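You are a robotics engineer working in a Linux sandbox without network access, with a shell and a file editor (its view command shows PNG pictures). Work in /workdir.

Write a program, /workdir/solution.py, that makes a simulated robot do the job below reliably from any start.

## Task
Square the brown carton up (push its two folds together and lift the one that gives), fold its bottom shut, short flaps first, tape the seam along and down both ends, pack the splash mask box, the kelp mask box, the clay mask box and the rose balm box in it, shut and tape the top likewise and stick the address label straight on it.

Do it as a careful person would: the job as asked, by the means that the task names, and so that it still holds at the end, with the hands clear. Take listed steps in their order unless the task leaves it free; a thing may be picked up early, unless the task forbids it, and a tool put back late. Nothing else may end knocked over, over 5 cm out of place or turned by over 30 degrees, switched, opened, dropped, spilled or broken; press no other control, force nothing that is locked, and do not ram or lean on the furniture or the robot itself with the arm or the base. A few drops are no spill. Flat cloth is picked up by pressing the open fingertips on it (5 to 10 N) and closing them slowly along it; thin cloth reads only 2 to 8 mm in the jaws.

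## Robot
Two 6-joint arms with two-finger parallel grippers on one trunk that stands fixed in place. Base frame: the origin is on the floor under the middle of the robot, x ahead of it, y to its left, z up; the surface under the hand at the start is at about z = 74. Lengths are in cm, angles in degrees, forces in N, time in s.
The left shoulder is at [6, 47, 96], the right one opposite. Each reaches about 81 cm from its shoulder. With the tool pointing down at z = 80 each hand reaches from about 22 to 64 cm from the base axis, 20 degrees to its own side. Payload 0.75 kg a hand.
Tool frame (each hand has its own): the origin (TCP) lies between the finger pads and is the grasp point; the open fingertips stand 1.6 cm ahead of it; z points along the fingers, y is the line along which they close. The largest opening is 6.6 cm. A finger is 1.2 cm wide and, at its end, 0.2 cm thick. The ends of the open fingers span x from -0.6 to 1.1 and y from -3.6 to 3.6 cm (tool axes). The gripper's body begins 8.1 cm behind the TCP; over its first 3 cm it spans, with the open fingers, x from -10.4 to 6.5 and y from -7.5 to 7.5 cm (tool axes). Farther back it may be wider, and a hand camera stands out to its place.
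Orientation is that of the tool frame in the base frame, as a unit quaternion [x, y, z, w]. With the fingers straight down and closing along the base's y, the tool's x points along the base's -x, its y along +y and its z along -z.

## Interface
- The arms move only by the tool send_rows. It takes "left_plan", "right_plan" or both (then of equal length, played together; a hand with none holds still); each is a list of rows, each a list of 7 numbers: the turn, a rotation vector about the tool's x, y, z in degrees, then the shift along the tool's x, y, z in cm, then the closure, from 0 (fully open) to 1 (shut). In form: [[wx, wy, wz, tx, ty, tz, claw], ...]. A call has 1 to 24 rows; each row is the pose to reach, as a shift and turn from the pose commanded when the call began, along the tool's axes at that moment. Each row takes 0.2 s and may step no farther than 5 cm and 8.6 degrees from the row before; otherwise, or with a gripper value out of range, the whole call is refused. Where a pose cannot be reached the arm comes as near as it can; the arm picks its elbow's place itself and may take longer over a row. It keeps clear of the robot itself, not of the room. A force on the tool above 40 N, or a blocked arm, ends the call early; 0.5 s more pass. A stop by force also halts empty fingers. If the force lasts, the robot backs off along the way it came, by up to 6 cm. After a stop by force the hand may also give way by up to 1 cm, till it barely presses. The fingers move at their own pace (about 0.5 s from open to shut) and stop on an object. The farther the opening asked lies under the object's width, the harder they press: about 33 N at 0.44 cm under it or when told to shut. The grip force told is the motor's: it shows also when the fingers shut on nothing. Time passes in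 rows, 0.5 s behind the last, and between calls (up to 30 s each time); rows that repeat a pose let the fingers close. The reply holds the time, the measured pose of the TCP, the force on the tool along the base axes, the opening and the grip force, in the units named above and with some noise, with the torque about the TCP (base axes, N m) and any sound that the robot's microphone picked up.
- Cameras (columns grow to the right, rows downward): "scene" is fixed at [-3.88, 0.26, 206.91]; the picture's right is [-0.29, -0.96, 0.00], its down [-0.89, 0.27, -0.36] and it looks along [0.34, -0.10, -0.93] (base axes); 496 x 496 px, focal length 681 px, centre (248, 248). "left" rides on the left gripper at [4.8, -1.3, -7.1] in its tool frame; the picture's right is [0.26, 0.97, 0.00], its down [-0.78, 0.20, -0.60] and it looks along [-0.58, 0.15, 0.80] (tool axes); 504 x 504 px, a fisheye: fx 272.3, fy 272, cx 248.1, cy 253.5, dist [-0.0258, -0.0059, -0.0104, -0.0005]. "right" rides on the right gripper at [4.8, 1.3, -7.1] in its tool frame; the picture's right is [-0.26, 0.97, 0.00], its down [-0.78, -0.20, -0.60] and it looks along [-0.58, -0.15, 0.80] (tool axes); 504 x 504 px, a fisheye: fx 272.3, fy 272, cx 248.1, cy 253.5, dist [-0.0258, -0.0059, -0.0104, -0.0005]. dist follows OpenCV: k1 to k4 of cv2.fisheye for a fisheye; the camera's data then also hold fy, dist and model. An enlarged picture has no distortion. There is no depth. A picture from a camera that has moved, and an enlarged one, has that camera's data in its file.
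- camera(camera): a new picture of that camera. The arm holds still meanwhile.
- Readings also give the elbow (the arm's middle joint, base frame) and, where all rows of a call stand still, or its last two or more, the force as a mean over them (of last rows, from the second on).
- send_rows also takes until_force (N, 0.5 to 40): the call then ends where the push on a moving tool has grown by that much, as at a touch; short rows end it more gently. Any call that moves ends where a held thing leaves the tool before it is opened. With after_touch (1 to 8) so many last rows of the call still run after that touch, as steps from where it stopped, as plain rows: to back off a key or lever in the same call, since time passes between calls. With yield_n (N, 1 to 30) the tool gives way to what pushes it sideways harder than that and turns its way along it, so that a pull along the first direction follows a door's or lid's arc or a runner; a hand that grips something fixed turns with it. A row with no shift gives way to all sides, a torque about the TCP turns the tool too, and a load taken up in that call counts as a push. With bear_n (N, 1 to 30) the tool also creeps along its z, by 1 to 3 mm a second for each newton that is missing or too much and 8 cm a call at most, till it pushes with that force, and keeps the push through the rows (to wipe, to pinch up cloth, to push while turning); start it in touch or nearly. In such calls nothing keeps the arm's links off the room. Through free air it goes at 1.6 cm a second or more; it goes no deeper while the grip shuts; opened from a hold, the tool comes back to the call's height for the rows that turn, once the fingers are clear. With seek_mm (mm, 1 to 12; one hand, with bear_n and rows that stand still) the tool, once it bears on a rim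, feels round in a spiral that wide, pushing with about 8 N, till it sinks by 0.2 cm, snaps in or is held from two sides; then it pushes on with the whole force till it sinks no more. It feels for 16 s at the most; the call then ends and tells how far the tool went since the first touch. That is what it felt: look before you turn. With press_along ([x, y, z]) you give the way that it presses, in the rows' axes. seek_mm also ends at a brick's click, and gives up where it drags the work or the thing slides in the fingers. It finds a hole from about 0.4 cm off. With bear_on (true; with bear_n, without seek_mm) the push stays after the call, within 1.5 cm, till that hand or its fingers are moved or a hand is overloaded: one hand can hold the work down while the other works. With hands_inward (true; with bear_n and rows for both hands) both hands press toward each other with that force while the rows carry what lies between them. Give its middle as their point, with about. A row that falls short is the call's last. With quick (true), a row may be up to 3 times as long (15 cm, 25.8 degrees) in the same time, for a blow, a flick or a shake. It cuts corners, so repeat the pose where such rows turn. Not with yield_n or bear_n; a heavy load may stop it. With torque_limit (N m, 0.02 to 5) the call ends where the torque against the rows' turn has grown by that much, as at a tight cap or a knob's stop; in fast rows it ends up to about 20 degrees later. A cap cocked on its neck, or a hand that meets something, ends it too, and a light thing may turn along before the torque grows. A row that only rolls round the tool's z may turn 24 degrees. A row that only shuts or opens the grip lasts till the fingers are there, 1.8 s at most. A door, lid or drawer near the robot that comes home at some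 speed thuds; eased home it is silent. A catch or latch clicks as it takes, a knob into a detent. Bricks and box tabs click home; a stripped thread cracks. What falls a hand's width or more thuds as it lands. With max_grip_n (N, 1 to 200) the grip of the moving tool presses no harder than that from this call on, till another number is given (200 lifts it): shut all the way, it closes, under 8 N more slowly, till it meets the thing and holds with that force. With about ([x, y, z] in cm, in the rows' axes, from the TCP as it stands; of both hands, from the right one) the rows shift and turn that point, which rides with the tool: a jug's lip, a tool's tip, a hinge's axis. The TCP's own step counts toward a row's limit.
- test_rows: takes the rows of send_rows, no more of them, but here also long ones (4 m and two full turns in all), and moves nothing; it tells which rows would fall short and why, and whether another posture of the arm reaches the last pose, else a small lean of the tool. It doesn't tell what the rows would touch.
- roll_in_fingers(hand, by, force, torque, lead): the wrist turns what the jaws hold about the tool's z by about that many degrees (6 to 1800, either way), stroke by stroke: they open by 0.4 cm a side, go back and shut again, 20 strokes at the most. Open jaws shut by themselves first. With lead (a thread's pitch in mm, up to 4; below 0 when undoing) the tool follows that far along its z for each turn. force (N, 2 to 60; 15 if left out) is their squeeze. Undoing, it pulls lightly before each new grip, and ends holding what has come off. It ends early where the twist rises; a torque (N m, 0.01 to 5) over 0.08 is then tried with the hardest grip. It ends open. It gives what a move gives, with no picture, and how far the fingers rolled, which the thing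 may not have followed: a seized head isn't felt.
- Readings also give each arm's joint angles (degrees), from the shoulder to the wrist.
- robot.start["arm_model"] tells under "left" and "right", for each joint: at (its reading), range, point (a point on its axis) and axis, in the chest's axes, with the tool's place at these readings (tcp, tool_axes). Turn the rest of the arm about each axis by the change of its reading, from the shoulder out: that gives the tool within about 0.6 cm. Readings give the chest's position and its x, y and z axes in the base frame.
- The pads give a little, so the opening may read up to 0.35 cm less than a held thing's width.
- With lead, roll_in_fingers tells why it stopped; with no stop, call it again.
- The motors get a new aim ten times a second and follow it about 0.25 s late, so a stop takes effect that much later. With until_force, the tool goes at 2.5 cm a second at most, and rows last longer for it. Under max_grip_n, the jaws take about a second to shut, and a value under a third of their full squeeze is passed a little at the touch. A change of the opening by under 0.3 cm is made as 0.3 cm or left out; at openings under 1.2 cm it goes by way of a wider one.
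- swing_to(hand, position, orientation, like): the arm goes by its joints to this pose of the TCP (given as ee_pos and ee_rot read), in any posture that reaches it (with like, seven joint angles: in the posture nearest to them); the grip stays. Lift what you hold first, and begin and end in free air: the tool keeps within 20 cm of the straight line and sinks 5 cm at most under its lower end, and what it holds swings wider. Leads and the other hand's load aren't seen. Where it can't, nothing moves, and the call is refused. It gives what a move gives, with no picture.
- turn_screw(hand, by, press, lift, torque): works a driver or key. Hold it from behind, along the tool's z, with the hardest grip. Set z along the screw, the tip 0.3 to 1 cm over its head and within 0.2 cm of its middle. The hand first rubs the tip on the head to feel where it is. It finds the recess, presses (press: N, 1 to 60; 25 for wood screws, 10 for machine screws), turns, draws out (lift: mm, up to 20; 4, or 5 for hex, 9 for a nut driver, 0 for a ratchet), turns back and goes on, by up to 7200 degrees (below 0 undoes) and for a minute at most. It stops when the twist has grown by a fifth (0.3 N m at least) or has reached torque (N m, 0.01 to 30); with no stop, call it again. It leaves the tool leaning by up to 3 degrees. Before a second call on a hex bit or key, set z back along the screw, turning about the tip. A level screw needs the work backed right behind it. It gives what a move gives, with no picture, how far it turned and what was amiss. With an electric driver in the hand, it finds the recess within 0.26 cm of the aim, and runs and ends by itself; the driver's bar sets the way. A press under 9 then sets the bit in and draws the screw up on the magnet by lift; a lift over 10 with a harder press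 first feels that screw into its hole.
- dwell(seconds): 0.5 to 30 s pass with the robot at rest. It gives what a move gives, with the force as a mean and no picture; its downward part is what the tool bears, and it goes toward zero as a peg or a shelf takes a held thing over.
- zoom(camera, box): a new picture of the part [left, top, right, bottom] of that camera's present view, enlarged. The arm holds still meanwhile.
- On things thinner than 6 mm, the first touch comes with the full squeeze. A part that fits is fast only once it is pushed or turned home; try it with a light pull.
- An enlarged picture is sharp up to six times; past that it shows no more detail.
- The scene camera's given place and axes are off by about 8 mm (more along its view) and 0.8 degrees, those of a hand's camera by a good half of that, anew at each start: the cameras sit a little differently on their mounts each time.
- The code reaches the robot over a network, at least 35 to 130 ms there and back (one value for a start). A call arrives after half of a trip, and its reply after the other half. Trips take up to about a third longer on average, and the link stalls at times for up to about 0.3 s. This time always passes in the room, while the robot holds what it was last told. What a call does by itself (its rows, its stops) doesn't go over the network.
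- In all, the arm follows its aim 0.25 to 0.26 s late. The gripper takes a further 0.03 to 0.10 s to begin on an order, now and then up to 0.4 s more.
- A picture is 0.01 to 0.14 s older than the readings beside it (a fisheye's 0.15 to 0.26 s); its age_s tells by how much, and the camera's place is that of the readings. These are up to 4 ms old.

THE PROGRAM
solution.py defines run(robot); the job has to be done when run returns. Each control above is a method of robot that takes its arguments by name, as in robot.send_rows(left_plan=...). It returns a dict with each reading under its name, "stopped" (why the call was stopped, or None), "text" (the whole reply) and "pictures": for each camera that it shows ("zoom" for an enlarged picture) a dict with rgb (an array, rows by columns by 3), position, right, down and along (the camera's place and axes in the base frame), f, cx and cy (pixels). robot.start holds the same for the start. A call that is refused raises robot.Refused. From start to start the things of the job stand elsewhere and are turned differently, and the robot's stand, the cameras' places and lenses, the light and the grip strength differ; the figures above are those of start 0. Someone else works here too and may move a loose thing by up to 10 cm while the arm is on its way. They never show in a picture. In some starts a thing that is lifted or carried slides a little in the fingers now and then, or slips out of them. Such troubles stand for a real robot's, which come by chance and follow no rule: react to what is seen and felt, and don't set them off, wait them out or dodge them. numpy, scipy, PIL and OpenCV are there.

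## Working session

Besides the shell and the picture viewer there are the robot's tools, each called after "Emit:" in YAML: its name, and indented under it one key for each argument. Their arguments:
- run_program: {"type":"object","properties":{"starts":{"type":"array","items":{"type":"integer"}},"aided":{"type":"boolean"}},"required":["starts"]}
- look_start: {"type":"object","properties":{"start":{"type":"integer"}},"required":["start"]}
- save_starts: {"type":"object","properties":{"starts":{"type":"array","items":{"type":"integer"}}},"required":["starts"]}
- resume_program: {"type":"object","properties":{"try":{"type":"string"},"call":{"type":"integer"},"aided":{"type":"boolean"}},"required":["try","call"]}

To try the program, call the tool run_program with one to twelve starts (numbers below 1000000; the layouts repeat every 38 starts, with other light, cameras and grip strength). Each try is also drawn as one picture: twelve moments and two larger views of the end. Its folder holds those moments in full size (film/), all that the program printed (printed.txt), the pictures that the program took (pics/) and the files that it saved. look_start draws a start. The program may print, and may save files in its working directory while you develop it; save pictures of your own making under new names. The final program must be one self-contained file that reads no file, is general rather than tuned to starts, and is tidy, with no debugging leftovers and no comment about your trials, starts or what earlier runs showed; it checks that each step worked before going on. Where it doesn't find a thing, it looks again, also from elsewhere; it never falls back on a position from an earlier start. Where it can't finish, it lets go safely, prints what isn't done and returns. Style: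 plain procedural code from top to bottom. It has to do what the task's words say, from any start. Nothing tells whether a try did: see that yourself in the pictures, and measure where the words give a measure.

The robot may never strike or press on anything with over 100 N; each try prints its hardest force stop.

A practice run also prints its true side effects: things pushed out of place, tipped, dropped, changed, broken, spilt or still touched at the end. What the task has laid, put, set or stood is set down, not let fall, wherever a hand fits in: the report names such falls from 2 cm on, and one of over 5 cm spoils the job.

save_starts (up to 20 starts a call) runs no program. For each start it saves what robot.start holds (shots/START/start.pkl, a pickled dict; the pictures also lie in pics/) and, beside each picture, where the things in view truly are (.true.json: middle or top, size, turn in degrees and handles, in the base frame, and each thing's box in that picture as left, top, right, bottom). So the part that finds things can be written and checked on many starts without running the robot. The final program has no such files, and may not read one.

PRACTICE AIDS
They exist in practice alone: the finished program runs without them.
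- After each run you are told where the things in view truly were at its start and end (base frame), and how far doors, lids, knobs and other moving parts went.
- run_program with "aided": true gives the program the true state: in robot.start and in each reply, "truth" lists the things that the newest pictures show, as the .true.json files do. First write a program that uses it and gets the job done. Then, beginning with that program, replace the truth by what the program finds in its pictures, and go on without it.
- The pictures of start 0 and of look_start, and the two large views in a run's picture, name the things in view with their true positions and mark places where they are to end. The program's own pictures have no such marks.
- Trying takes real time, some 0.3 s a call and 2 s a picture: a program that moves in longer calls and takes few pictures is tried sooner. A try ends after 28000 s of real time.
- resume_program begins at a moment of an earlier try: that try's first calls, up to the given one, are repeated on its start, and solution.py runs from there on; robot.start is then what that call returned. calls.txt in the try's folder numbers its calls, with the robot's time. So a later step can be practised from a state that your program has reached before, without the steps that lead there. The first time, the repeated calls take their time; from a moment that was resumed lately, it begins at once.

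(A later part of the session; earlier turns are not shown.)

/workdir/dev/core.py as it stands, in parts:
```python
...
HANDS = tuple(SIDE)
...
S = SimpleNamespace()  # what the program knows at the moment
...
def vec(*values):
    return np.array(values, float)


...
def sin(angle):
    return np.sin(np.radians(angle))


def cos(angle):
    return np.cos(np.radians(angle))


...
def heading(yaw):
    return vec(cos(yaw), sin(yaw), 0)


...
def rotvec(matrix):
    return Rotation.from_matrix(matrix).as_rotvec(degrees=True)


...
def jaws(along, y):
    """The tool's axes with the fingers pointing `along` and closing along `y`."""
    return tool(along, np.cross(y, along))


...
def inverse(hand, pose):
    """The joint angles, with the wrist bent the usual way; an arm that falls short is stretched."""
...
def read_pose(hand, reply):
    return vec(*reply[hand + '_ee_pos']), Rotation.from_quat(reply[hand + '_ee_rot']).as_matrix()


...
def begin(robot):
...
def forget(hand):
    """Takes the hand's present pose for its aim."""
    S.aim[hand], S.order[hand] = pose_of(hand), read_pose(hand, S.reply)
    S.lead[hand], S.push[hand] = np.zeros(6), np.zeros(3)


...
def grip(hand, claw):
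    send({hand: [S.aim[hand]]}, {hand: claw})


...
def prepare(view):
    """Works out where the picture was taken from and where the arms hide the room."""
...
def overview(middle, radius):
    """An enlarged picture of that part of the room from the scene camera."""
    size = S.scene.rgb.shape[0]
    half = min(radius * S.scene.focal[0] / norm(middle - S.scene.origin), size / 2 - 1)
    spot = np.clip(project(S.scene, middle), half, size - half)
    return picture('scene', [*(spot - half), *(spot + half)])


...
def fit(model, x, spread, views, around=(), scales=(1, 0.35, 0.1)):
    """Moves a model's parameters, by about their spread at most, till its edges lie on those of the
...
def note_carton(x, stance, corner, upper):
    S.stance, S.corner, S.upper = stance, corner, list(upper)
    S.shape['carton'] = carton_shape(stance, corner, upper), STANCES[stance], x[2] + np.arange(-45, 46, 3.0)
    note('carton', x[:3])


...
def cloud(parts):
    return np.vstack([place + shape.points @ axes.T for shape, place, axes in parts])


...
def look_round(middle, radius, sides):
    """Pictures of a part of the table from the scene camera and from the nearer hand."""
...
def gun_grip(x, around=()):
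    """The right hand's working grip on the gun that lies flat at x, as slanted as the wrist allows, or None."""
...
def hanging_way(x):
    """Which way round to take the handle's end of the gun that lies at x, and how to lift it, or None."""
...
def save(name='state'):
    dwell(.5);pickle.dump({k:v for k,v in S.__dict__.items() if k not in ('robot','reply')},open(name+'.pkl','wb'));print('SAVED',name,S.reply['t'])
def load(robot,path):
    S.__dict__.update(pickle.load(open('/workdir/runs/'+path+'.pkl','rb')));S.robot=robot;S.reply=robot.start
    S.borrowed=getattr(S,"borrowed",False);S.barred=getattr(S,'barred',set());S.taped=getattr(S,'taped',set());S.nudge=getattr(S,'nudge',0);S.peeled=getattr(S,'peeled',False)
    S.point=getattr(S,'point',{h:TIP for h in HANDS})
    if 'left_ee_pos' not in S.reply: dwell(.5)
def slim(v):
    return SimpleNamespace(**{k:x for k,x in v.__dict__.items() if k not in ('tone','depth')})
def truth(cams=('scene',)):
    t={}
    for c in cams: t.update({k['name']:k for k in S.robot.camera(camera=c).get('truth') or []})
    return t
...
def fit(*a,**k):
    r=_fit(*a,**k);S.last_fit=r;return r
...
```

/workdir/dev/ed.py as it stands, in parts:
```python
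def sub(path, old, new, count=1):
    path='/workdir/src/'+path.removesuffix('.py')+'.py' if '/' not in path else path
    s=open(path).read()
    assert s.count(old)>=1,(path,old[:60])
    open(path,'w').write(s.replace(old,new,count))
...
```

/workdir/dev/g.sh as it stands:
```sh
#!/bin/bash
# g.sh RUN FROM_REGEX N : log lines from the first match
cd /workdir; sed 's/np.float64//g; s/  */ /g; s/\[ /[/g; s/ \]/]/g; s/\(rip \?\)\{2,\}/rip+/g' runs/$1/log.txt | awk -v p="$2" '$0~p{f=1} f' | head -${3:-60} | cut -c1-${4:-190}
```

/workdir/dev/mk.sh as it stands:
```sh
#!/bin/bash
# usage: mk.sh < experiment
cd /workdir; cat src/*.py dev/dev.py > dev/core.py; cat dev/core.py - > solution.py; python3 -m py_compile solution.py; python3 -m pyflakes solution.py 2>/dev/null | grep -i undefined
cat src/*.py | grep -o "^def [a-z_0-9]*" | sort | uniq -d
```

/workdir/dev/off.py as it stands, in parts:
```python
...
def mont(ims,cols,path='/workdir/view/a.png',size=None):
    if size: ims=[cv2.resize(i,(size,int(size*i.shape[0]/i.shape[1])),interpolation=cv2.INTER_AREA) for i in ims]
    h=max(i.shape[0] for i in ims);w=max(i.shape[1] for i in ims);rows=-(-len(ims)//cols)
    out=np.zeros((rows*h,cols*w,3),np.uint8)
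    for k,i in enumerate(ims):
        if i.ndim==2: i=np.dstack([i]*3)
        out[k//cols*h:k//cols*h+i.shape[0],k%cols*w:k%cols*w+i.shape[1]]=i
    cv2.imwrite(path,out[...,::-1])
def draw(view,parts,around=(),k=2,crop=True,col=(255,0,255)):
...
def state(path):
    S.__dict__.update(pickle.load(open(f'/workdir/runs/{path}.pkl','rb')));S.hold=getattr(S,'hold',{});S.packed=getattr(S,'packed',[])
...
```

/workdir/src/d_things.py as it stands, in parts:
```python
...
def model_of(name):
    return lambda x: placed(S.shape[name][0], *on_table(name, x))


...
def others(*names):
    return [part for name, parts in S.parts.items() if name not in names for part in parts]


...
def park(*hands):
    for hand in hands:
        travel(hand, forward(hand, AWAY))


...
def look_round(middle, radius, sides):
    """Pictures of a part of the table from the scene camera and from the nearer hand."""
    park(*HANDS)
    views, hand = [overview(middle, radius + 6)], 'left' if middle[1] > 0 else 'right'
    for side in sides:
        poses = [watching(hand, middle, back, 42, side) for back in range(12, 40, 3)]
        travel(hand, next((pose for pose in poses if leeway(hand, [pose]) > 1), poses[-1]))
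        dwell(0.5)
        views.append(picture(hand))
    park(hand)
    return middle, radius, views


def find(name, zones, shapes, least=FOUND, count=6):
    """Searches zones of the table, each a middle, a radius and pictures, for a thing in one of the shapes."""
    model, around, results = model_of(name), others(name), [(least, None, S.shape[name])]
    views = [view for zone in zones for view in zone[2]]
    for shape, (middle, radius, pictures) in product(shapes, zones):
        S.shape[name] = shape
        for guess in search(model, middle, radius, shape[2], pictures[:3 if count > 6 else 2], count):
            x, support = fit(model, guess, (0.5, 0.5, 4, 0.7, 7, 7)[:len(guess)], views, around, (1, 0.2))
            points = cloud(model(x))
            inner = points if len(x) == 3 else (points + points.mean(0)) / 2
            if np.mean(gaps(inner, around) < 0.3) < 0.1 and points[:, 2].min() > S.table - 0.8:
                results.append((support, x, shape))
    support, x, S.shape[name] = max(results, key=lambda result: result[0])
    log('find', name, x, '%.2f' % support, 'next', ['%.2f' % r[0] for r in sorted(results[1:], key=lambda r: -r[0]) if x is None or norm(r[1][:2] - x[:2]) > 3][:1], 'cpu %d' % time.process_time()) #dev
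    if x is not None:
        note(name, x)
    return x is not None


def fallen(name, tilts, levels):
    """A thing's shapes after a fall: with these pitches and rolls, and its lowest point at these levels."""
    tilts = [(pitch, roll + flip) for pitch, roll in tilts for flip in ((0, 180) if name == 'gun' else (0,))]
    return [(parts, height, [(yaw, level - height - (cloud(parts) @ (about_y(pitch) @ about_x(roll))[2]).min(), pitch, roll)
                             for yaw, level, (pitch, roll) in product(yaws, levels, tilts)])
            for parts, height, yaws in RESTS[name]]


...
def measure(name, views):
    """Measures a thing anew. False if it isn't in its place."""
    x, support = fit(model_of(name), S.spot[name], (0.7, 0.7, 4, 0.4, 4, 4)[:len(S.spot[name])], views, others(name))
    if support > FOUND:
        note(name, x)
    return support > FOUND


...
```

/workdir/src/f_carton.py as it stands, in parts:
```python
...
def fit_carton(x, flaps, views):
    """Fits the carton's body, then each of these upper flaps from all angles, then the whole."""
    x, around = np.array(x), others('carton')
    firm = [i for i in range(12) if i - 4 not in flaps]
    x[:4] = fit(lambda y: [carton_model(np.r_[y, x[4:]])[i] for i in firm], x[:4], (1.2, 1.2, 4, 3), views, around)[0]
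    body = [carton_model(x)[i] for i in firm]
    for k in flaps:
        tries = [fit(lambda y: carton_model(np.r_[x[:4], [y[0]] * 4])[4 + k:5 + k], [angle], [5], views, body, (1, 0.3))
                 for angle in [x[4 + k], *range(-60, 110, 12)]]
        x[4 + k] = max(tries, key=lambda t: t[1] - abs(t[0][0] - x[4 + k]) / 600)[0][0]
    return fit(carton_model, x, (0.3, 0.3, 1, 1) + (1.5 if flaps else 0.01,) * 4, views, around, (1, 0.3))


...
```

```bash
cd /workdir; sed -n 28,56p src/b_vision.py; dev/mk.sh <<'E'
def run(robot):
    import re
    begin(robot)
    hand='left'
    start=read_pose(hand,S.reply);out=[]
    first=True
    for wx,wy,pitch,yaw in product((4,9,14,19,24),(2,10,20,30),(0,20),(-40,)):
        z=cos(pitch)*heading(yaw)-sin(pitch)*Z
        axes=jaws(z,-Z) if True else None
        q=inverse(hand,(vec(wx,wy,102)+20*z,axes))
        if abs(q[5])>130: axes=jaws(z,Z)
        poses=[(vec(wx,wy,h)+20*z,axes) for h in np.arange(102,84.5,-0.75)]
        rows=[[*rotvec(start[1].T@a).tolist(),*(start[1].T@(p-start[0])).tolist(),0.3] for p,a in poses]
        try: r=robot.test_rows(left_plan=rows)
        except robot.Refused as e: print(wx,wy,pitch,'refused',e);continue
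        if first: print(r['text']);first=False
        m=re.findall(r'row (\d+)[^;]*?(body|end|posture|reach)',r['text'])
        print(wx,wy,pitch,inverse(hand,poses[12]).round(),[(102-0.75*(int(k)-1),w) for k,w in m[:2]],r['text'][:100] if not m else '')
E
```

```text
def drum(x, y, radius, zs, sides=20):
    return solid([(x + radius * cos(a), y + radius * sin(a), z)
                  for a in np.arange(sides) * 360 / sides for z in zs])


def first_hit(parts, origin, rays):
    """How far each ray goes till it meets one of the parts, each a solid with its place and axes."""
    hit = np.full(len(rays), np.inf)
    for shape, place, axes in parts:
        height = shape.planes[:, :3] @ (axes.T @ (origin - place)) + shape.planes[:, 3]
        slope = rays @ (axes @ shape.planes[:, :3].T) + 1e-12
        t = -height / slope
        enter, leave = np.where(slope < 0, t, -np.inf).max(1), np.where(slope > 0, t, np.inf).min(1)
        hit = np.where((enter < leave) & (enter > 0), np.minimum(hit, enter), hit)
    return hit


FINGER = {s: solid(corners((-0.8, 1.3), (-0.2 * s, 0.5 * s), (1.8,))
                   + corners((-2.9, 2.9), (-0.2 * s, 3.6 * s), (-4,))
                   + corners((-3.2, 3.2), (-0.2 * s, 4.4 * s), (-8,))) for s in (1, -1)}
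PALM = [block((-3.5, 3.5), (-7.5, 7.5), (-11, -7.6)), block((-10.4, -3), (-2.6, 2.6), (-13.5, -8)),
        block((-3.5, 3.5), (-3.5, 3.5), (-23, -11)), block((3.5, 6.5), (-3, 3), (-9.5, -7))]
LINK = block((-4.5, 4.5), (-4.5, 4.5), (-3, 33))


def hand_parts(pose, opening):
    place, axes = pose
```

Emit:
run_program:
  starts: [17]

```text
start 17: the program ran to its end; ended at 2 s after 40 calls; force stops 0; side effects: none; picture: runs/116_start17/film.png
truly, at the start (base frame, cm): brown carton middle [41.2, -8.3, 74.2], turned -90.0 degrees; splash mask box middle [35.7, 9.8, 76.3], turned 0.0 degrees; brown carton inside top [36.2, -8.3, 81.8], turned -90.0 degrees; kelp mask box middle [58.6, 9.8, 75.8], turned -82.0 degrees; clay mask box middle [42.7, 16.5, 76.3], turned -96.0 degrees; rose balm box middle [41.0, 25.3, 75.6], turned -36.0 degrees; address label middle [52.7, 22.8, 81.5], turned -90.0 degrees; brown carton back wall middle [41.2, -23.2, 75.1], turned to 178.0 degrees (shut 90.0, open 0.0); brown carton back bottom flap middle [31.8, -23.2, 75.1], turned to 0.0 degrees (shut 90.0, open 0.0); brown carton front bottom flap middle [31.8, -8.3, 74.2], turned to 0.0 degrees (shut 90.0, open 0.0); brown carton back top flap middle [50.6, -23.2, 75.1], turned to 0.0 degrees (shut 90.0, open 0.0); brown carton left wall middle [41.2, -4.7, 74.8], turned to 2.0 degrees (shut 90.0, open 0.0); brown carton left bottom flap middle [32.2, -4.7, 74.8], turned to 0.0 degrees (shut 90.0, open 0.0); brown carton front top flap middle [50.6, -8.3, 74.2], turned to 0.0 degrees (shut 90.0, open 0.0); brown carton left top flap middle [50.2, -4.7, 74.8], turned to 0.0 degrees (shut 90.0, open 0.0); label feeder middle [55.3, 22.7, 77.7],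 turned -90.0 degrees
truly, at the end (base frame, cm): brown carton middle [41.2, -8.3, 74.2], turned -90.0 degrees; splash mask box middle [35.7, 9.8, 76.3], turned 0.0 degrees; brown carton inside top [36.2, -8.3, 81.8], turned -90.0 degrees; kelp mask box middle [58.6, 9.8, 75.8], turned -82.0 degrees; clay mask box middle [42.7, 16.5, 76.3], turned -96.0 degrees; rose balm box middle [41.0, 25.3, 75.6], turned -36.0 degrees; address label middle [52.7, 22.8, 81.5], turned -90.0 degrees; brown carton back wall middle [41.2, -23.2, 75.1], turned to 178.0 degrees (shut 90.0, open 0.0); brown carton back bottom flap middle [31.8, -23.2, 75.1], turned to 0.0 degrees (shut 90.0, open 0.0); brown carton front bottom flap middle [31.8, -8.3, 74.2], turned to 0.0 degrees (shut 90.0, open 0.0); brown carton back top flap middle [50.6, -23.2, 75.1], turned to 0.0 degrees (shut 90.0, open 0.0); brown carton left wall middle [41.2, -4.7, 74.8], turned to 2.0 degrees (shut 90.0, open 0.0); brown carton left bottom flap middle [32.2, -4.7, 74.8], turned to 0.0 degrees (shut 90.0, open 0.0); brown carton front top flap middle [50.6, -8.3, 74.2], turned to 0.0 degrees (shut 90.0, open 0.0); brown carton left top flap middle [50.2, -4.7, 74.8], turned to 0.0 degrees (shut 90.0, open 0.0); label feeder middle [55.3, 22.7, 77.7], turned -90.0 degrees
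truly, parts that move: brown carton back wall turns from 90 (shut) to 0 (open) degrees: 178 at the start, 178 to 178 on the way, 178 at the end; brown carton back bottom flap turns from 90 (shut) to 0 (open) degrees: 0 at the start, 0 to 0 on the way, 0 at the end; brown carton front bottom flap turns from 90 (shut) to 0 (open) degrees: 0 at the start, 0 to 0 on the way, 0 at the end; brown carton back top flap turns from 90 (shut) to 0 (open) degrees: 0 at the start, 0 to 0 on the way, 0 at the end; brown carton left wall turns from 90 (shut) to 0 (open) degrees: 2 at the start, 2 to 2 on the way, 2 at the end; brown carton left bottom flap turns from 90 (shut) to 0 (open) degrees: 0 at the start, 0 to 0 on the way, 0 at the end; brown carton front top flap turns from 90 (shut) to 0 (open) degrees: 0 at the start, 0 to 0 on the way, 0 at the end; brown carton left top flap turns from 90 (shut) to 0 (open) degrees: 0 at the start, 0 to 0 on the way, 0 at the end
0 0 [  93.   32.  116. -122.   71.   63.] [(90.0, 'body')] 
4 10 20 [  93.   32.  116. -111.   54.   58.] [(93.75, 'body')] 
4 20 0 [  94.   23.  138. -124.   79. -106.] [(102.0, 'end')] 
4 20 20 [  94.   23.  138. -118.   60. -108.] [(102.0, 'end')] 
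4 30 0 [  97.   17.  158. -123.   87.  -94.] [(102.0, 'end')] 
4 30 20 [  97.   17.  158. -122.   67.  -94.] [(102.0, 'end')] 
9 2 0 [  86.   41.   95. -125.   61.   55.] [(90.0, 'body')] 
9 2 20 [  86.   41.   95. -109.   46.   46.] [(93.75, 'body')] 
9 10 0 [  85.   32.  115. -130.   68. -114.] [(102.0, 'end')] 
9 10 20 [  85.   32.  115. -119.   50.   60.] [(93.75, 'body')] 
9 20 0 [  84.   23.  138. -135.   76. -104.] [(102.0, 'end')] 
9 20 20 [  84.   23.  138. -129.   57. -106.] [(102.0, 'end')] 
9 30 0 [  80.   17.  158. -140.   86.  -93.] [(102.0, 'posture')] 
9 30 20 [  80.   17.  158. -139.   66.  -94.] [(102.0, 'end')] 
14 2 0 [  80.   42.   93. -130.   57.   57.] [(86.25, 'body')] 
14 2 20 [  80.   42.   93. -114.   41.   47.] [(87.75, 'body')] 
14 10 0 [  78.   33.  114. -137.   64. -112.] [(102.0, 'end')] 
14 10 20 [  78.   33.  114. -127.   46.   62.] [(87.75, 'body')] 
14 20 0 [  73.   24.  135. -145.   73. -102.] [(102.0, 'posture')] 
14 20 20 [  73.   24.  135. -140.   53. -104.] [(102.0, 'end')] 
14 30 0 [  65.   18.  155. -155.   83.  -93.] [(102.0, 'posture')] 
14 30 20 [  65.   18.  155. -154.   63.  -94.] [(102.0, 'posture')] 
19 2 0 [  74.   44.   90. -136.   53.   59.] [] every row is in reach
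19 2 20 [  74.   44.   90. -119.   37.   47.] [(87.0, 'body')] 
19 10 0 [  71.   34.  110. -144.   60. -110.] [(102.0, 'posture')] 
19 10 20 [  71.   34.  110. -134.   42.   64.] [(87.0, 'body')] 
19 20 0 [  64.   25.  132. -154.   69. -100.] [] every row is in reach
19 20 20 [  64.   25.  132. -149.   49. -102.] [(102.0, 'posture')] 
19 30 0 [  53.   19.  149. -167.   79.  -93.] [(102.0, 'end')] 
19 30 20 [  53.   19.  149. -166.   59.  -93.] [(102.0, 'posture')] 
24 2 0 [  68.   46.   85. -141.   48. -119.] [(102.0, 'end')] 
24 2 20 [  68.   46.   85. -122.   32.   47.] [] every row is in reach
24 10 0 [  64.   36.  105. -150.   56. -108.] [(102.0, 'posture')] 
24 10 20 [  64.   36.  105. -140.   37.   65.] [] every row is in reach
24 20 0 [  56.   27.  126. -162.   65.  -98.] [(102.0, 'posture')] 
24 20 20 [  56.   27.  126. -158.   45. -100.] [(102.0, 'posture')] 
24 30 0 [  43.   21.  143. -176.   74.  -91.] [(102.0, 'end')] 
24 30 20 [  43.   21.  143. -176.   54.  -91.] [(102.0, 'end')]
```

```bash
cd /workdir; dev/at.sh 115_start2; dev/g.sh 115_start2 "== 4" 22 200; awk '{t=0; for(i=2;i<=NF;i++) if($i+0>705 && $i+0<760) t=1; if(t) print}' runs/115_start2/calls.txt | cut -c1-60 | head -40 | tr '\n' ';'; grep -n "go({[^}]*\[" src/*.py | grep -v "way\[[0-9-]*\]}" | cut -c1-150; cat src/c_fit.py
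```

```text
s0 195.5 call 108
s1 201.1 call 109
s2 404.5 call 257
s3 637.3 call 393
== 4 tape the bottom 637.3 cpu 62
slide [40. -10.5 -34.] room 1.8 [9.61 12.72 0.]
0 span -0.2 [-0.76 -0.1 -0.57] [-0.04 0.04 0.35]
 662.9 C[35.0, -18.1, 87.2]y-38t90 fbf=53 kbf=53 kw=91 lbf=91 lw=89 rbf=92 rw=89
1 span -0.2 [-0.59 -0.27 -0.44] [-0.04 0.02 0.14]
 664.5 C[35.7, -17.1, 87.3]y-34t91 fbf=53 kbf=53 kw=91 lbf=91 lw=89 rbf=92 rw=89
see 684.1 [39.52 -10.61 -33.79] corner 89.0 [53. 91. 52. 89.] 0.59
 true 684.1 C[35.3, -17.3, 87.1]y-34t90 fbf=53 kbf=53 kw=91 lbf=91 lw=89 rbf=92 rw=89
confirm 700.0 gun True [47.2 -47.34 9.08] d [0.05 -0. -1.9] 0.56
gripped t707.4 r tip[40.02 -51.15 74.43] lag[0.11 -0.01 0.09] r[0.4 -0.1 -0.1] push[0. 0. 0.] F[0.8 0.6 3.1] w2.21 q[-16. 21. 144. 130. 18. 24.] 
 ! 717.2 {'stopped': 'stopped in row 5 (right hand): the held thing left the tool; the commanded pose is now the measured one', 'heard': 'thud'}
TROUBLE the gun slipped out of the fingers 717.2
 t717.2 l tip[32.09 57.07 106.85] lag[0. 0. 0.] r[0. 0. 0.] push[0. 0. 0.] F[0.7 0.5 0.] w6.6 q[-23. -21. 107. 2. 85. -2.] stopped in row 5 (right hand):
 t717.2 r tip[62.09 -30.17 110.93] lag[0. 0. 0.] r[0. 0. 0.] push[0. 0. 0.] F[-1.1 0.2 -0.4] w0.0 q[5. 25. 54. 35. 71. 1.] stopped in row 5 (right hand):
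see 742.4 [39.51 -10.62 -33.76] corner 89.1 [53. 91. 52. 89.] 0.58
 true 742.4 C[35.3, -17.3, 87.1]y-34t90 fbf=53 kbf=53 kw=91 lbf=91 lw=89 rbf=92 rw=89
find gun None 0.56 next [] cpu 72
find gun None 0.42 next ['0.32'] cpu 167
find gun None 0.42 next ['0.23'] cpu 220
TROUBLE the gun is not to be seen 859.6
 t859.6 l tip[32.74 56.74 107.54] lag[0.25 0.08 -0.01] r[0.1 -0.9 0.8] push[0. 0. 0.] F[0. 0. 0.8] w6.6 q[-20. -21. 106. 0. 84. 1.] 
 t859.6 r tip[32.99 -56.78 107.37] lag[-0. -0.04 0.16] r[0.6 -1.1 -0.2] push[0. 0. 0.] F[2.3 -0.5 0.6] w6.6 q[-21. -21. 106. 1. 84. -1.] 
435 705.4 s send_rows;436 706.2 s send_rows;437 707.4 s send_rows;438 709.6 s send_rows;439 715.1 s send_rows;440 717.2 s send_rows;441 718.8 s dwell;442 719.8 s send_rows;443 721.2 s send_rows;444 722.1 s send_rows;445 722.9 s send_rows;446 723.9 s send_rows;447 725.6 s send_rows;448 726.5 s send_rows;449 727.6 s send_rows;450 728.4 s send_rows;451 729.4 s send_rows;452 732.2 s send_rows;453 736.5 s send_rows;454 737.3 s send_rows;455 740.1 s send_rows;456 741.3 s send_rows;457 742.4 s dwell;458 742.5 s zoom;459 742.7 s camera;460 742.8 s camera;461 743.7 s camera;462 748.0 s send_rows;463 751.0 s send_rows;464 751.1 s zoom;465 754.0 s send_rows;466 755.1 s dwell;467 755.2 s camera;468 758.0 s send_rows;469 759.1 s dwell;470 759.3 s camera;src/e_boxes.py:53:    go({hand: shifted(pose, 4 * tool(pose[1][:, 1], Z)[:, 0])})
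src/f_carton.py:87:    go({hand: shifted(way[0], 1.2 * Z) for hand, way in ways.items()})
src/g_flaps.py:46:    go({hand: way[:2] for hand, way in ways.items()}, step=2.5)
src/j_pack.py:76:    go({hand: way[1:3]}, step=2)
src/k_label.py:59:    go({'right': [pressing_pose(along, 5), pressing_pose(along, 1.2)]})
src/k_label.py:82:    go({'left': laying_way(skew)[0]}, step=2.5)


# ---------------------------------------------------------------- fitting shapes to pictures

def outline(parts):
    pieces = [shape.pieces @ axes.T for shape, _, axes in parts]
    for own, (_, place, _) in zip(pieces, parts):
        own[:, 0] += place
    return np.concatenate(pieces)


def facing(view, pieces, parts):
    """Which pieces of edges the parts themselves leave open to the camera."""
    middle, _, a, b = pieces.swapaxes(0, 1)
    back = view.origin - middle
    one, other = (a * back).sum(1) > 0, (b * back).sum(1) > 0
    return np.where((a * b).sum(1) < 0.8, one | other, one ^ other) \
        & (first_hit(parts, view.origin, -unit(back)) > np.linalg.norm(back, axis=1) - 0.3)


def edges_near(view, pieces, shifts):
    """The picture's edges beside each piece: how far off (pixels) and how clear they are, how far
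    each of the shifts moves the piece across itself, and how exact a match can be."""
    line = project(view, pieces[:, :1] + pieces[:, 1:2] * np.linspace(-0.8, 0.8, 7)[:, None])
    across = unit(line[:, -1] - line[:, 0] + 1e-9)[:, ::-1] * vec(1, -1)
    effect = ((project(view, pieces[:, 0] + 0.01 * shifts) - line[:, 3]) * across).sum(-1).T / 0.01
    exact = np.hypot(0.7, 0.08 * view.focal[0] / np.linalg.norm(pieces[:, 0] - view.origin, axis=1))
    span = 2.5 * np.linalg.norm(effect, axis=1) + 3 * exact
    offsets = np.arange(-2 - int(min(span.max(), 70)), 3 + int(min(span.max(), 70)))
    pixels = line[:, None] + across[:, None, None] * offsets[:, None, None]
    tone = sample(view.tone, pixels.reshape(len(line), -1, 2)).reshape(len(line), -1, 7, 3)
    steps = np.sort(tone[:, 2:] - tone[:, :-2], axis=2)[:, :, 2:5].mean(2)
    slope = np.linalg.norm(steps, axis=-1)
    before, at, after = slope[:, :-2], slope[:, 1:-1], slope[:, 2:]
    peak = (at > before) & (at >= after) & (at > 0.025) & (np.abs(offsets[2:-2]) < span[:, None])
    where = offsets[2:-2] + (after - before) / np.maximum(4 * at - 2 * before - 2 * after, 1e-6) * peak
    clear = peak * at / (at + 0.06)
    best = np.argsort(-clear, axis=1)[:, :5]
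    return np.take_along_axis(where, best, 1), np.take_along_axis(clear, best, 1), effect, exact


def sightings(model, x, spread, views, around):
    parts = model(x)
    pieces = outline(parts)
    shifts = np.array([outline(model(x + 0.01 * d))[:, 0] - pieces[:, 0] for d in np.diag(spread)]) / 0.01
    found = []
    for view in views:
        ends = project(view, pieces[:, :1] + pieces[:, 1:2] * vec(-1, 0, 1)[:, None])
        keep = np.flatnonzero(in_sight(view, pieces[:, 0], ends[:, 1])
                              & (np.linalg.norm(ends[:, 2] - ends[:, 0], axis=1) > 5))
        keep = keep[facing(view, pieces[keep], parts + list(around))]
        if len(keep):
            found.append(edges_near(view, pieces[keep], shifts[:, keep]))
    return [np.concatenate(column) for column in zip(*found)]


def fit(model, x, spread, views, around=(), scales=(1, 0.35, 0.1)):
    """Moves a model's parameters, by about their spread at most, till its edges lie on those of the
    pictures. Returns them and how well the pictures bear them out, from 0 to 1."""
    x, spread, chance = np.array(x, float), np.array(spread, float), np.random.default_rng(0)
    gone, support = np.zeros(len(x)), 0.0
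    for scale in scales:
        seen = sightings(model, x, spread * scale, views, around)
        if not seen:
            return x, 0.0
        where, clear, effect, exact = seen
        blur = np.hypot(exact, 0.25 * np.linalg.norm(effect, axis=1))

        def matches(step, tolerance):
            return clear * np.exp(-0.5 * (((step @ effect.T)[..., None] - where) / tolerance[:, None]) ** 2)

        trials = np.vstack([np.zeros(len(x)), chance.normal(size=(300, len(x)))])
        step = trials[np.argmax(matches(trials, blur).max(2).sum(1) - 0.5 * ((gone + trials * scale) ** 2).sum(1))]
        for share in (1, 1, 0.6, 0.3, 0.1, 0):
            tolerance = exact + share * (blur - exact)
            match = matches(step, tolerance)
            aim = where[np.arange(len(where)), match.argmax(1)]
            weighed = effect.T * match.max(1) / tolerance ** 2
            step = np.linalg.solve(weighed @ effect + scale ** 2 * np.eye(len(x)), weighed @ aim - scale * gone)
        x, gone = x + step * scale * spread, gone + step * scale
        support = matches(step, 1.3 * exact).max(1).sum() / (len(where) + 4)
    return x, float(support)


def edge_maps(view, grain):
    """How clear a straight edge lies near each pixel, for twelve directions; grain is in pixels."""
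    shrink = max(1.0, grain / 3)
    tone = cv2.resize(view.tone, None, fx=1 / shrink, fy=1 / shrink, interpolation=cv2.INTER_AREA)
    dx, dy = cv2.Sobel(tone, -1, 1, 0) / 4, cv2.Sobel(tone, -1, 0, 1) / 4
    maps = []
    for angle in np.arange(12) * 15:
        stroke = np.zeros((9, 9), np.float32)
        for t in np.linspace(-4, 4, 17):
            stroke[round(4 + t * sin(angle)), round(4 + t * cos(angle))] += 1 / 17
        across, along = (np.linalg.norm(cv2.filter2D(dx * a + dy * b, -1, stroke), axis=-1)
                         for a, b in ((sin(angle), -cos(angle)), (cos(angle), sin(angle))))
        slope = np.maximum(across - along, 0).astype(np.float32)
        clear = cv2.GaussianBlur(slope / (slope + 0.06), (0, 0), 1.0)
        maps.append(clear - 0.4 * cv2.GaussianBlur(clear, (0, 0), 5))
    return np.array(maps), shrink


def search(model, middle, radius, turns, views, count=6):
    """The likeliest places within the radius and turns of a model. Its parameters are x and y and then
    those of a turn, which begin with the yaw."""
    turns = np.reshape(turns, (len(turns), -1))
    ticks = np.arange(-radius, radius + 0.1, 0.6)
    grid = np.array([[(x, y, 0)] for x in ticks for y in ticks if np.hypot(x, y) <= radius])
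    total, number = np.zeros((2, len(turns), len(grid)))
    for view in views:
        maps, shrink = edge_maps(view, 0.7 * view.focal[0] / norm(vec(*middle[:2], TABLE) - view.origin))
        for k, own in enumerate(turns):
            parts = model(vec(*middle[:2], *own))
            pieces = outline(parts)
            pieces = pieces[facing(view, pieces, parts)]
            pieces = pieces[::1 + len(pieces) // 50]
            points = grid + pieces[:, 0]
            pixels = project(view, points)
            way = project(view, points + pieces[:, 1]) - pixels
            direction = np.round(np.degrees(np.arctan2(way[..., 1], way[..., 0])) / 15).astype(int) % 12
            seen = in_sight(view, points, pixels)
            cell = np.clip(pixels / shrink, 0, vec(*maps.shape[:0:-1]) - 1).astype(int)
            total[k] += (maps[direction, cell[..., 1], cell[..., 0]] * seen).sum(1)
            number[k] += seen.sum(1)
    score, found = total / (number + 0.3 * number.max() + 1), []
    period = 360 if np.ptp(turns[:, 0]) > 180 else 180
    for _ in range(count):
        k, i = np.unravel_index(score.argmax(), score.shape)
        found.append(vec(*(middle[:2] + grid[i, 0, :2]), *turns[k]))
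        alike = (np.abs(wrap(turns[:, 0] - turns[k, 0], period)) < 25) & (turns[:, 1:] == turns[k, 1:]).all(1)
        score[np.ix_(alike, np.linalg.norm(grid[:, 0] - grid[i], axis=1) < 2)] = -1
    return found
```

```bash
cd /workdir; grep -n "def prepare" -A28 src/b_vision.py | cut -d- -f2- | head -60; dev/mk.sh <<'E'
def run(robot):
    load(robot,'115_start2/s3')
    for h in HANDS: forget(h)
    S.claw={'left':0,'right':0.75}
    note_carton(vec(39.51,-10.62,-33.76),S.stance,89.1,[53,91,52,89])
    S.home=S.spot['gun'];S.borrowed=True;del S.parts['gun'];S.spot['gun']=vec(62,-22,0)
    zone=look_round(vec(61,-26,S.table),16,(0,-60,60))
    t=truth()
    pickle.dump(([slim(v) for v in zone[2]],t),open('views.pkl','wb'));save()
    print(t.get('red tape gun'))
E
```

```text
88:def prepare(view):
    """Works out where the picture was taken from and where the arms hide the room."""
    view.origin, view.axes = place_camera(view, S.zero.get(view.camera), S.mount[view.camera])
    height, breadth = view.rgb.shape[:2]
    grid = np.stack(np.meshgrid(np.arange(2, breadth, 4), np.arange(2, height, 4)), -1)
    depth = first_hit(arm_parts(view.camera, view.reply), view.origin, rays_of(view, grid.reshape(-1, 2)))
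    depth = np.minimum(depth, 1000).reshape(grid.shape[:2]).astype(np.float32)
    if view.dist is not None:
        depth[np.linalg.norm(grid - view.centre, axis=-1) > 272] = 0
    view.depth = cv2.erode(depth, np.ones((3, 3), np.uint8))
    view.tone = cv2.GaussianBlur(np.log(view.rgb.astype(np.float32) + 30), (0, 0), 0.7)
    return view


def picture(camera, box=None):
    if box is None:
        data = S.robot.camera(camera=camera)['pictures'][camera]
    else:
        data = S.robot.zoom(camera=camera, box=[int(round(v)) for v in box])['pictures']['zoom']
    axes = Rotation.from_matrix(np.column_stack([data['right'], data['down'], data['along']])).as_matrix()
    return prepare(SimpleNamespace(
        camera=camera, rgb=np.array(data['rgb']), told=(vec(*data['position']), axes),
        reply={key: value for key, value in S.reply.items() if key.startswith(HANDS)},
        focal=vec(data['f'], data.get('fy') or data['f']), centre=vec(data['cx'], data['cy']),
        dist=data['dist'] if data.get('model') == 'fisheye' else None))


def overview(middle, radius):
    """An enlarged picture of that part of the room from the scene camera."""
```

Emit:
resume_program:
  try: "115_start2"
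  call: 452
  aided: true

```text
start 2: the program ran to its end; ended at 753 s after 15 calls; force stops 0; side effects: none; picture: runs/117_start2/film.png
truly, at the start (base frame, cm): brown carton middle [41.2, -8.3, 74.2], turned -90.0 degrees; splash mask box middle [35.7, 9.8, 76.3], turned 0.0 degrees; brown carton inside top [36.2, -8.3, 81.8], turned -90.0 degrees; kelp mask box middle [54.0, 9.1, 75.8], turned -61.0 degrees; clay mask box middle [43.7, 31.9, 76.3], turned -104.0 degrees; rose balm box middle [31.2, 24.7, 75.6], turned 108.0 degrees; address label middle [52.7, 22.8, 81.5], turned -90.0 degrees; brown carton front bottom flap middle [31.8, -8.3, 74.2], turned to 0.0 degrees (shut 90.0, open 0.0); brown carton left bottom flap middle [32.2, -4.7, 74.8], turned to 0.0 degrees (shut 90.0, open 0.0); brown carton back bottom flap middle [31.8, -23.2, 75.1], turned to 0.0 degrees (shut 90.0, open 0.0); brown carton left wall middle [41.2, -4.7, 74.8], turned to 2.0 degrees (shut 90.0, open 0.0); brown carton back wall middle [41.2, -23.2, 75.1], turned to 178.0 degrees (shut 90.0, open 0.0); label feeder middle [55.3, 22.7, 77.7], turned -90.0 degrees; brown carton left top flap middle [50.2, -4.7, 74.8], turned to 0.0 degrees (shut 90.0, open 0.0); brown carton front top flap middle [50.6, -8.3, 74.2], turned to 0.0 degrees (shut 90.0, open 0.0); brown carton back top flap middle [50.6, -23.2, 75.1], turned to 0.0 degrees (shut 90.0, open 0.0)
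truly, at the end (base frame, cm): brown carton middle [35.3, -17.3, 87.1], turned -34.0 degrees; splash mask box middle [30.7, 36.4, 76.3], turned 1.0 degrees; brown carton inside top [39.7, -11.0, 92.1], turned -34.0 degrees; kelp mask box middle [57.4, 35.8, 75.8], turned -1.0 degrees; clay mask box middle [43.7, 31.9, 76.3], turned -104.0 degrees; rose balm box middle [31.2, 24.7, 75.6], turned 108.0 degrees; address label middle [52.7, 22.8, 81.5], turned -90.0 degrees; white clay brush middle [49.5, 51.7, 81.0], turned -90.0 degrees; pink massage stone middle [43.2, 51.8, 78.5], turned -90.0 degrees; kelp oil vial middle [29.7, 54.2, 76.8], turned -90.0 degrees; jade face roller middle [55.1, 51.8, 80.8], turned -90.0 degrees; small pink bowl middle [33.2, 46.7, 75.8], turned -90.0 degrees; drying stand middle [48.7, 51.7, 75.5], turned -90.0 degrees; bamboo tray middle [42.7, 70.2, 75.5], turned -90.0 degrees
truly, parts that move: brown carton front bottom flap turns from 90 (shut) to 0 (open) degrees: 0 at the start, -36.2 to 90.6 on the way, 53.4 at the end; brown carton left bottom flap turns from 90 (shut) to 0 (open) degrees: 0 at the start, 0 to 149.7 on the way, 90.9 at the end; brown carton back bottom flap turns from 90 (shut) to 0 (open) degrees: 0 at the start, -46.2 to 90.6 on the way, 53.4 at the end; brown carton left wall turns from 90 (shut) to 0 (open) degrees: 2 at the start, 2 to 135 on the way, 89.3 at the end; brown carton back wall turns from 90 (shut) to 0 (open) degrees: 178 at the start, 45 to 178 on the way, 90.7 at the end; brown carton left top flap turns from 90 (shut) to 0 (open) degrees: 0 at the start, 0 to 0 on the way, 0 at the end; brown carton front top flap turns from 90 (shut) to 0 (open) degrees: 0 at the start, 0 to 6.1 on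 the way, 0.6 at the end; brown carton back top flap turns from 90 (shut) to 0 (open) degrees: 0 at the start, -1.1 to 1.7 on the way, 1.2 at the end
SAVED state 753.4
None
```

```bash
cd /workdir; cat > /tmp/t.py <<'E'
exec(open('/workdir/dev/off.py').read())
state('117_start2/state');views,t=pickle.load(open('/workdir/runs/117_start2/views.pkl','rb'));views=[prepare(v) for v in views]
print([ (np.round(cloud([p]).min(0)),np.round(cloud([p]).max(0))) for p in S.parts['others']])
mont([draw(v,S.parts['others']+S.parts['carton'],k=1,crop=False) for v in views],2)
E
python3 /tmp/t.py
```

```text
[(array([ 65., -34.,  74.]), array([ 84.,   8., 101.])), (array([63., 56., 74.]), array([79., 85., 99.]))]
```

View /workdir/view/a.png

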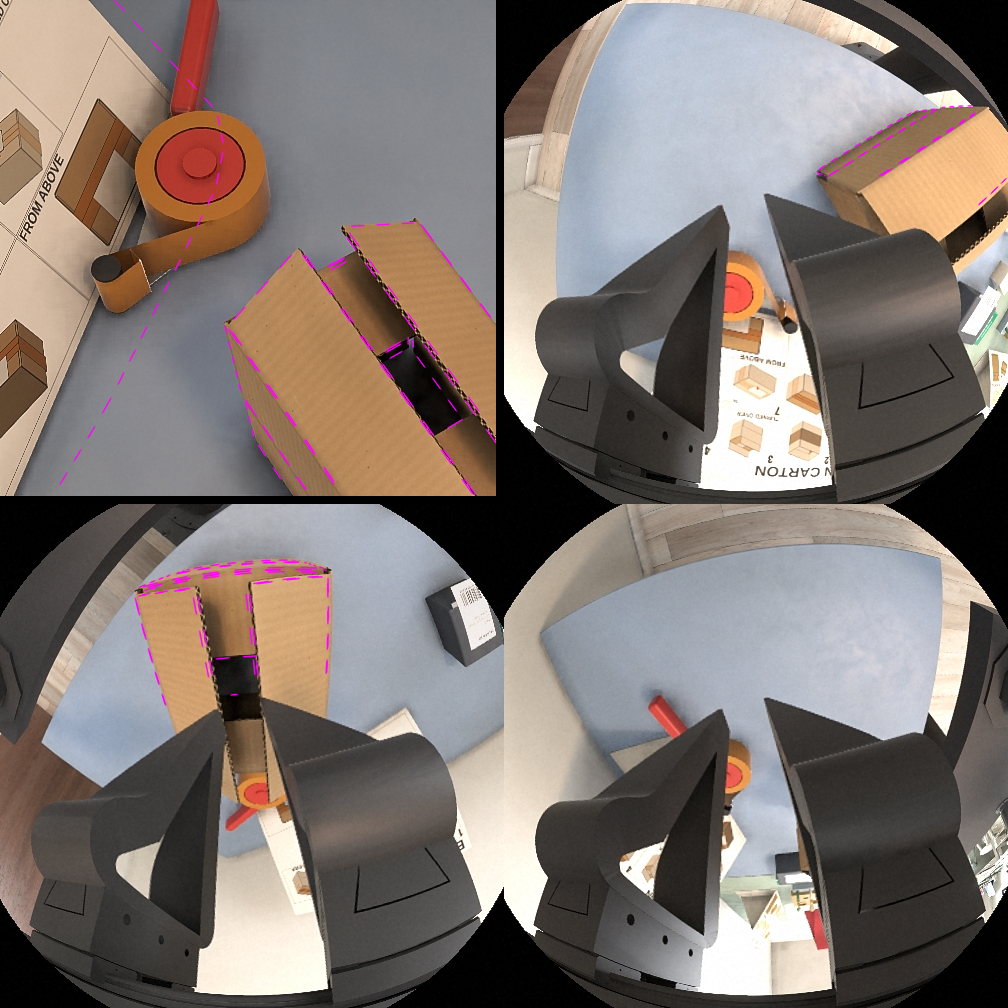

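```bash
cd /workdir; cp -r src dev/src_ctx16a; cat > /tmp/e.py <<'E'
exec(open('/workdir/dev/ed.py').read())
sub('d_things.py',"model, around, results = model_of(name), others(name), [","model, around, results = model_of(name), others(name, 'others'), [")
sub('d_things.py',"""    x, support = fit(model_of(name), S.spot[name], (0.7, 0.7, 4, 0.4, 4, 4)[:len(S.spot[name])], views, others(name))""",
"""    x, support = fit(model_of(name), S.spot[name], (0.7, 0.7, 4, 0.4, 4, 4)[:len(S.spot[name])], views,
                     others(name, 'others'))""")
sub('d_things.py',"""    park(*HANDS)
    views, hand = [overview(middle, radius + 6)], 'left' if middle[1] > 0 else 'right'
""","""    park(*HANDS)
    views, hand = [overview(middle, radius + 6)], 'left' if middle[1] > 0 else 'right'
    grip(hand, 0)
""")
sub('f_carton.py',"x, around = np.array(x), others('carton')","x, around = np.array(x), others('carton', 'others')")
E
cat dev/ed.py; python3 /tmp/e.py; cat > /tmp/t.py <<'E'
exec(open('/workdir/dev/off.py').read())
log=print
state('117_start2/state');views,t=pickle.load(open('/workdir/runs/117_start2/views.pkl','rb'));views=[prepare(v) for v in views]
S.reply={'left_width':6.6,'right_width':6.6}
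m=vec(61,-26,S.table)
print(find('gun',[(m,16,views)],fallen('gun',[(0,0)],[0.1]),0.3,16))
print(S.spot['gun'],gun_grip(S.spot['gun'],others('gun')), hanging_way(S.spot['gun']) is not None)
mont([draw(v,S.parts['gun'],k=1,crop=False) for v in views[::3]],2)
E
python3 /tmp/t.py; grep -n "def drag" -B3 -A32 src/e_boxes.py | head -70;  grep -n "def workable" -A32 src/e_boxes.py
```

```text
def sub(path, old, new, count=1):
    path='/workdir/src/'+path.removesuffix('.py')+'.py' if '/' not in path else path
    s=open(path).read()
    assert s.count(old)>=1,(path,old[:60])
    open(path,'w').write(s.replace(old,new,count))
def cut(path, a, b, new):
    path='/workdir/src/'+path.removesuffix('.py')+'.py' if '/' not in path else path
    s=open(path).read();i=s.index(a);j=s.index(b,i) if b else len(s)
    open(path,'w').write(s[:i]+new+s[j:])
find gun [ 66.15 -28.86 107.26  -0.08  -0.19   0.31] 0.70 next [] cpu 9
True
[ 66.15 -28.86 107.26] None False
124-        and shift_box(name, [], lambda name, x: x[1] < 12 and sum(way[0] == 'right' for way in grips_at(name, x)) > 2)
125-
126-
127:def dragging_pose(name, hand, x, along, side):
128-    """The shut fingertips on top of a thing, so far along it, from the shoulder's side; either finger may be uppermost."""
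129-    top = on_table(name, x)[0] + along * heading(x[2]) + (S.shape[name][1] + 0.2) * Z
130-    return leaning(hand, top, jaws(heading(yaw_of(top - shoulder(hand))) * sin(30) - cos(30) * Z, side * Z), 1.5)
131-
132-
133:def drag(name, grips, weight=0):
134-    """Tries to draw a thing that can't be picked up to where there are grips on it. False if there is no way."""
135-    start, around = S.spot[name], others(name)
136-    ends = (size_of(name)[0] / 2 - 1.8) * vec(0, 1, -1) if name in BOXES else [0]
137-    yaws = sorted(range(40, 321, 20), key=lambda yaw: abs(yaw - 180))
138-    for touch, distance, yaw, hand in product(product(ends, (1, -1)), (5, 8, 11, 15, 20, 26), yaws, HANDS):
139-        spots = [np.r_[start[:3] + distance * share * heading(yaw), start[3:]] for share in np.linspace(0, 1, 5)]
140-        if all(workable(hand, dragging_pose(name, hand, x, *touch), around, 0) for x in spots[::2]) \
141-                and gap_between([part for x in spots[1:] for part in model_of(name)(x)], around) > 0.8 \
142-                and spots[-1][0] > S.near + 2 and all(grips(x) for x in spots[3:]):
143-            log('drag', name, hand, start, spots[-1]) #dev
144-            park(OTHER[hand])
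145-            grip(hand, 0)
146-            pose = approach(name, hand, dragging_pose(name, hand, start, *touch))
147-            if pose:
148-                down = -(3 + 2.5 * weight) * Z
149-                grip(hand, 1)
150-                go({hand: shifted(pose, 1.2 * Z)})
151-                move({hand: pose}, step=0.5, hold=2, pushes={hand: down})
152-                move({hand: dragging_pose(name, hand, spots[-1], *touch)}, step=1, hold=1,
153-                     pushes={hand: down + 1.5 * weight * heading(yaw)})
154-                status(hand, 'dragged') #dev
155-                ease(hand)
156-                shift(hand, 7 * Z)
157-                note(name, spots[-1])
158-                grip(hand, 0)
159-                confirm(name, glance(on_table(name, spots[-1])[0], 18, hand))
160-            return True
161-    return False
162-
163-
164:def drag_box(name):
165-    return drag(name, lambda x: grips_at(name, x))
5:def workable(hand, pose, around, opening=6.4):
6-    """Whether the hand can come down to this pose."""
7-    return slack(hand, pose) > 0.8 and leeway(hand, [shifted(pose, 7 * Z), pose]) > 0.8 \
8-        and all(clearance(hand_parts(shifted(pose, up * Z), opening), around) > 0.2 for up in (0, 7, 3.5))
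9-
10-
11-def holds(hand, size):
12-    return abs(width(hand) - size + 0.15) < 0.6
13-
14-
15-def box_grips(name, tilts=(0, 15, 30, 42)):
16-    """Ways to hold a box, each a hand and its pose in the box's frame, the handiest first."""
17-    length, breadth, height = size_of(name)
18-    return [(hand, by_tip((height / 2 - dip) * Z, about_z(yaw) @ about_y(tilt) @ tool(-Z, X)))
19-            for dip in (2.2, 1.5) for tilt in sorted({*tilts, *(-vec(*tilts))}, key=abs)
20-            for yaw in range(0, 360, 90 if length == breadth else 180) for hand in HANDS]
21-
22-
23-def picking_pose(name, x, hand, hold, around):
24-    """The hand's pose on a box that stands at x, rolled if need be: the box then follows the jaws."""
25-    tip, (_, breadth, height) = hold[0] + hold[1] @ TIP, size_of(name)
26-    dip, pivot = height / 2 - tip[2], np.cross(Z, hold[1][:, 1])
27-    for roll in (0, 8, -8, 16, -16, 24, -24):
28-        if breadth + dip * abs(sin(roll)) < 6.15 and dip - breadth / 2 * abs(sin(roll)) > 0.7:
29-            own = by_tip(tip - dip * sin(roll) / 2 * hold[1][:, 1], turn(roll * pivot) @ hold[1])
30-            pose = attach(on_table(name, x), own)
31-            if workable(hand, pose, around):
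32-                return pose
33-    return None
34-
35-
36-def approach(name, hand, pose):
37-    """Brings the hand near a pose on a thing and measures the thing from there. Returns the pose,
```

```bash
cd /workdir; for f in $(grep -l "slipped" runs/*/log.txt); do sed 's/  */ /g; s/\[ /[/g' $f | awk -v f=${f:5:12} '/^gripped|^pinched|^took/{g=$2} /TROUBLE.*slipped/{n=$0; getline a; getline b; split(a,A,"lag"); split(b,B,"lag"); print f, "grip", g, substr(n,13,14), A[1], B[1]}'; done | cut -c1-170; sed -n 36,124p src/e_boxes.py
```

```text
110_start13/ grip  splash mask bo  t219.4 l tip[46.54 12.35 83.54]   t219.4 r tip[32.73 -56.77 107.5 ] 
110_start13/ grip t693.8 kelp mask box   t1129.1 l tip[58.05 12.15 95.18]   t1129.1 r tip[32.67 -57.09 107.6 ] 
110_start13/ grip t2191.8 gun slipped ou  t2307.4 l tip[32.63 56.89 106.23]   t2307.4 r tip[53.37 -46.52 97.07] 
110_start19/ grip t2113.8 gun slipped ou  t2121.8 l tip[32.52 56.99 106.88]   t2121.8 r tip[61.08 -29.8 104.09] 
112_start22/ grip  splash mask bo  t228.8 l tip[32.44 57.11 107.34]   t228.8 r tip[41.11 -0.31 83.6 ] 
115_start13/ grip t1447.6 gun slipped ou  t1449.3 l tip[32.48 57. 106.96]   t1449.3 r tip[50.96 -47.91 86.52] 
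115_start2/l grip t707.4 gun slipped ou  t717.2 l tip[32.09 57.07 106.85]   t717.2 r tip[62.09 -30.17 110.93] 
def approach(name, hand, pose):
    """Brings the hand near a pose on a thing and measures the thing from there. Returns the pose,
    corrected, or None if the thing has been moved."""
    seen = on_table(name, S.spot[name])
    travel(hand, shifted(pose, 7 * Z))
    if confirm(name, glance(seen[0], 20, hand)) and norm(S.spot[name][:2] - seen[0][:2]) < 1.5:
        return attach(on_table(name, S.spot[name]), attach(invert(seen), pose))
    return None


def pick(name, hand, hold):
    """Takes a box up. False if it had moved or was missed."""
    park(OTHER[hand])
    grip(hand, 0)
    pose = approach(name, hand, picking_pose(name, S.spot[name], hand, hold, others(name)))
    if not pose:
        return False
    go({hand: shifted(pose, 4 * tool(pose[1][:, 1], Z)[:, 0])})
    if move({hand: pose}, step=1.2) and lag(hand)[2] > -0.9:
        settle(hand)
        grip(hand, 1)
        if holds(hand, size_of(name)[1]):
            S.hold[hand], S.load[hand], S.carrying[hand] = hold, placed(S.shape[name][0], *invert(hold)), name
            del S.parts[name]
            shift(hand, 7 * Z, step=2.5)
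            return True
    status(hand, 'missed') #dev
    grip(hand, 0)
    shift(hand, 7 * Z)
    return False


def let_go(hand, claw=0):
    S.load[hand], S.point[hand] = [], TIP
    S.carrying.pop(hand, None)
    grip(hand, claw)


def set_down(name, hand, x):
    """Stands the held box on the table at x, y and yaw."""
    pose = attach(on_table(name, x), S.hold[hand])
    travel(hand, shifted(pose, 7 * Z))
    go({hand: shifted(pose, 2.5 * Z)})
    move({hand: shifted(pose, -0.2 * Z)}, step=0.8)
    let_go(hand)
    note(name, x)
    shift(hand, 7 * Z)
    confirm(name, glance(pose[0], 18, hand))


def free_spots(name, keep_out):
    """Where a box could stand, the best first: roomy, near a hand and near where it is."""
    grid = np.stack(np.meshgrid(np.arange(S.near - 10, 76, 0.5), np.arange(S.span[0] - 10, S.span[1] + 10, 0.5),
                                S.table + vec(0.5, size_of(name)[2], LABEL_ON_FEEDER[2]), indexing='ij'), -1)
    spots = np.array(list(product(np.arange(S.near + 2, 64, 1.5), np.arange(*S.span, 1.5), range(0, 360, 30))))
    base = np.array(corners(*(np.linspace(-size / 2, size / 2, 2 + int(size / 2)) for size in size_of(name)[:2]), [0]))
    points = np.einsum('nij,pj->npi', turn(spots[:, 2:] * Z), base)[..., :2] + spots[:, None, :2]
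    cell = np.round((points - grid[0, 0, 0, :2]) * 2).astype(int)
    free, roomy = (gaps(grid[:, :, :levels], [part for part in parts if cloud([part])[:, 2].min() < S.table + 8])
                   .min(2)[cell[..., 0], cell[..., 1]].min(1) for parts, levels in ((keep_out, 2), (others(name), 3)))
    far = np.min([np.linalg.norm(spots[:, :2] - shoulder(hand)[:2], axis=1) for hand in HANDS], axis=0)
    cost = np.maximum(far - 52, 0) - 3 * np.minimum(roomy, 4.5) - np.minimum(free, 4) \
        + 0.2 * np.linalg.norm(spots[:, :2] - S.spot[name][:2], axis=1)
    keep = (free > 1.2) & (roomy > 1.2) & (points[..., 0].min(1) > S.near - 0.5) & (points[..., 1].max(1) < S.span[1])
    return spots[keep][np.argsort(cost[keep])]


def grips_at(name, x):
    around = others(name)
    return [way for way in box_grips(name) if picking_pose(name, x, *way, around)]


def shift_box(name, keep_out, suits=None):
    """Tries to move a box to a free spot that suits. False if there is none that it can be taken to."""
    around, ways = others(name), grips_at(name, S.spot[name])
    for x in free_spots(name, keep_out)[:1500] if ways else ():
        way = next((way for way in ways if workable(way[0], attach(on_table(name, x), way[1]), around)), None)
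        if way and (not suits or suits(name, x)):
            log('shift', name, way[0], S.spot[name], x, 'lasting' if suits else '') #dev
            if pick(name, *way):
                set_down(name, way[0], x)
            return True
    return False


def hand_over(name):
    """Tries to move a box that only the left hand reaches to where the right one can take it."""
    return {way[0] for way in grips_at(name, S.spot[name])} == {'left'} \
        and shift_box(name, [], lambda name, x: x[1] < 12 and sum(way[0] == 'right' for way in grips_at(name, x)) > 2)
```

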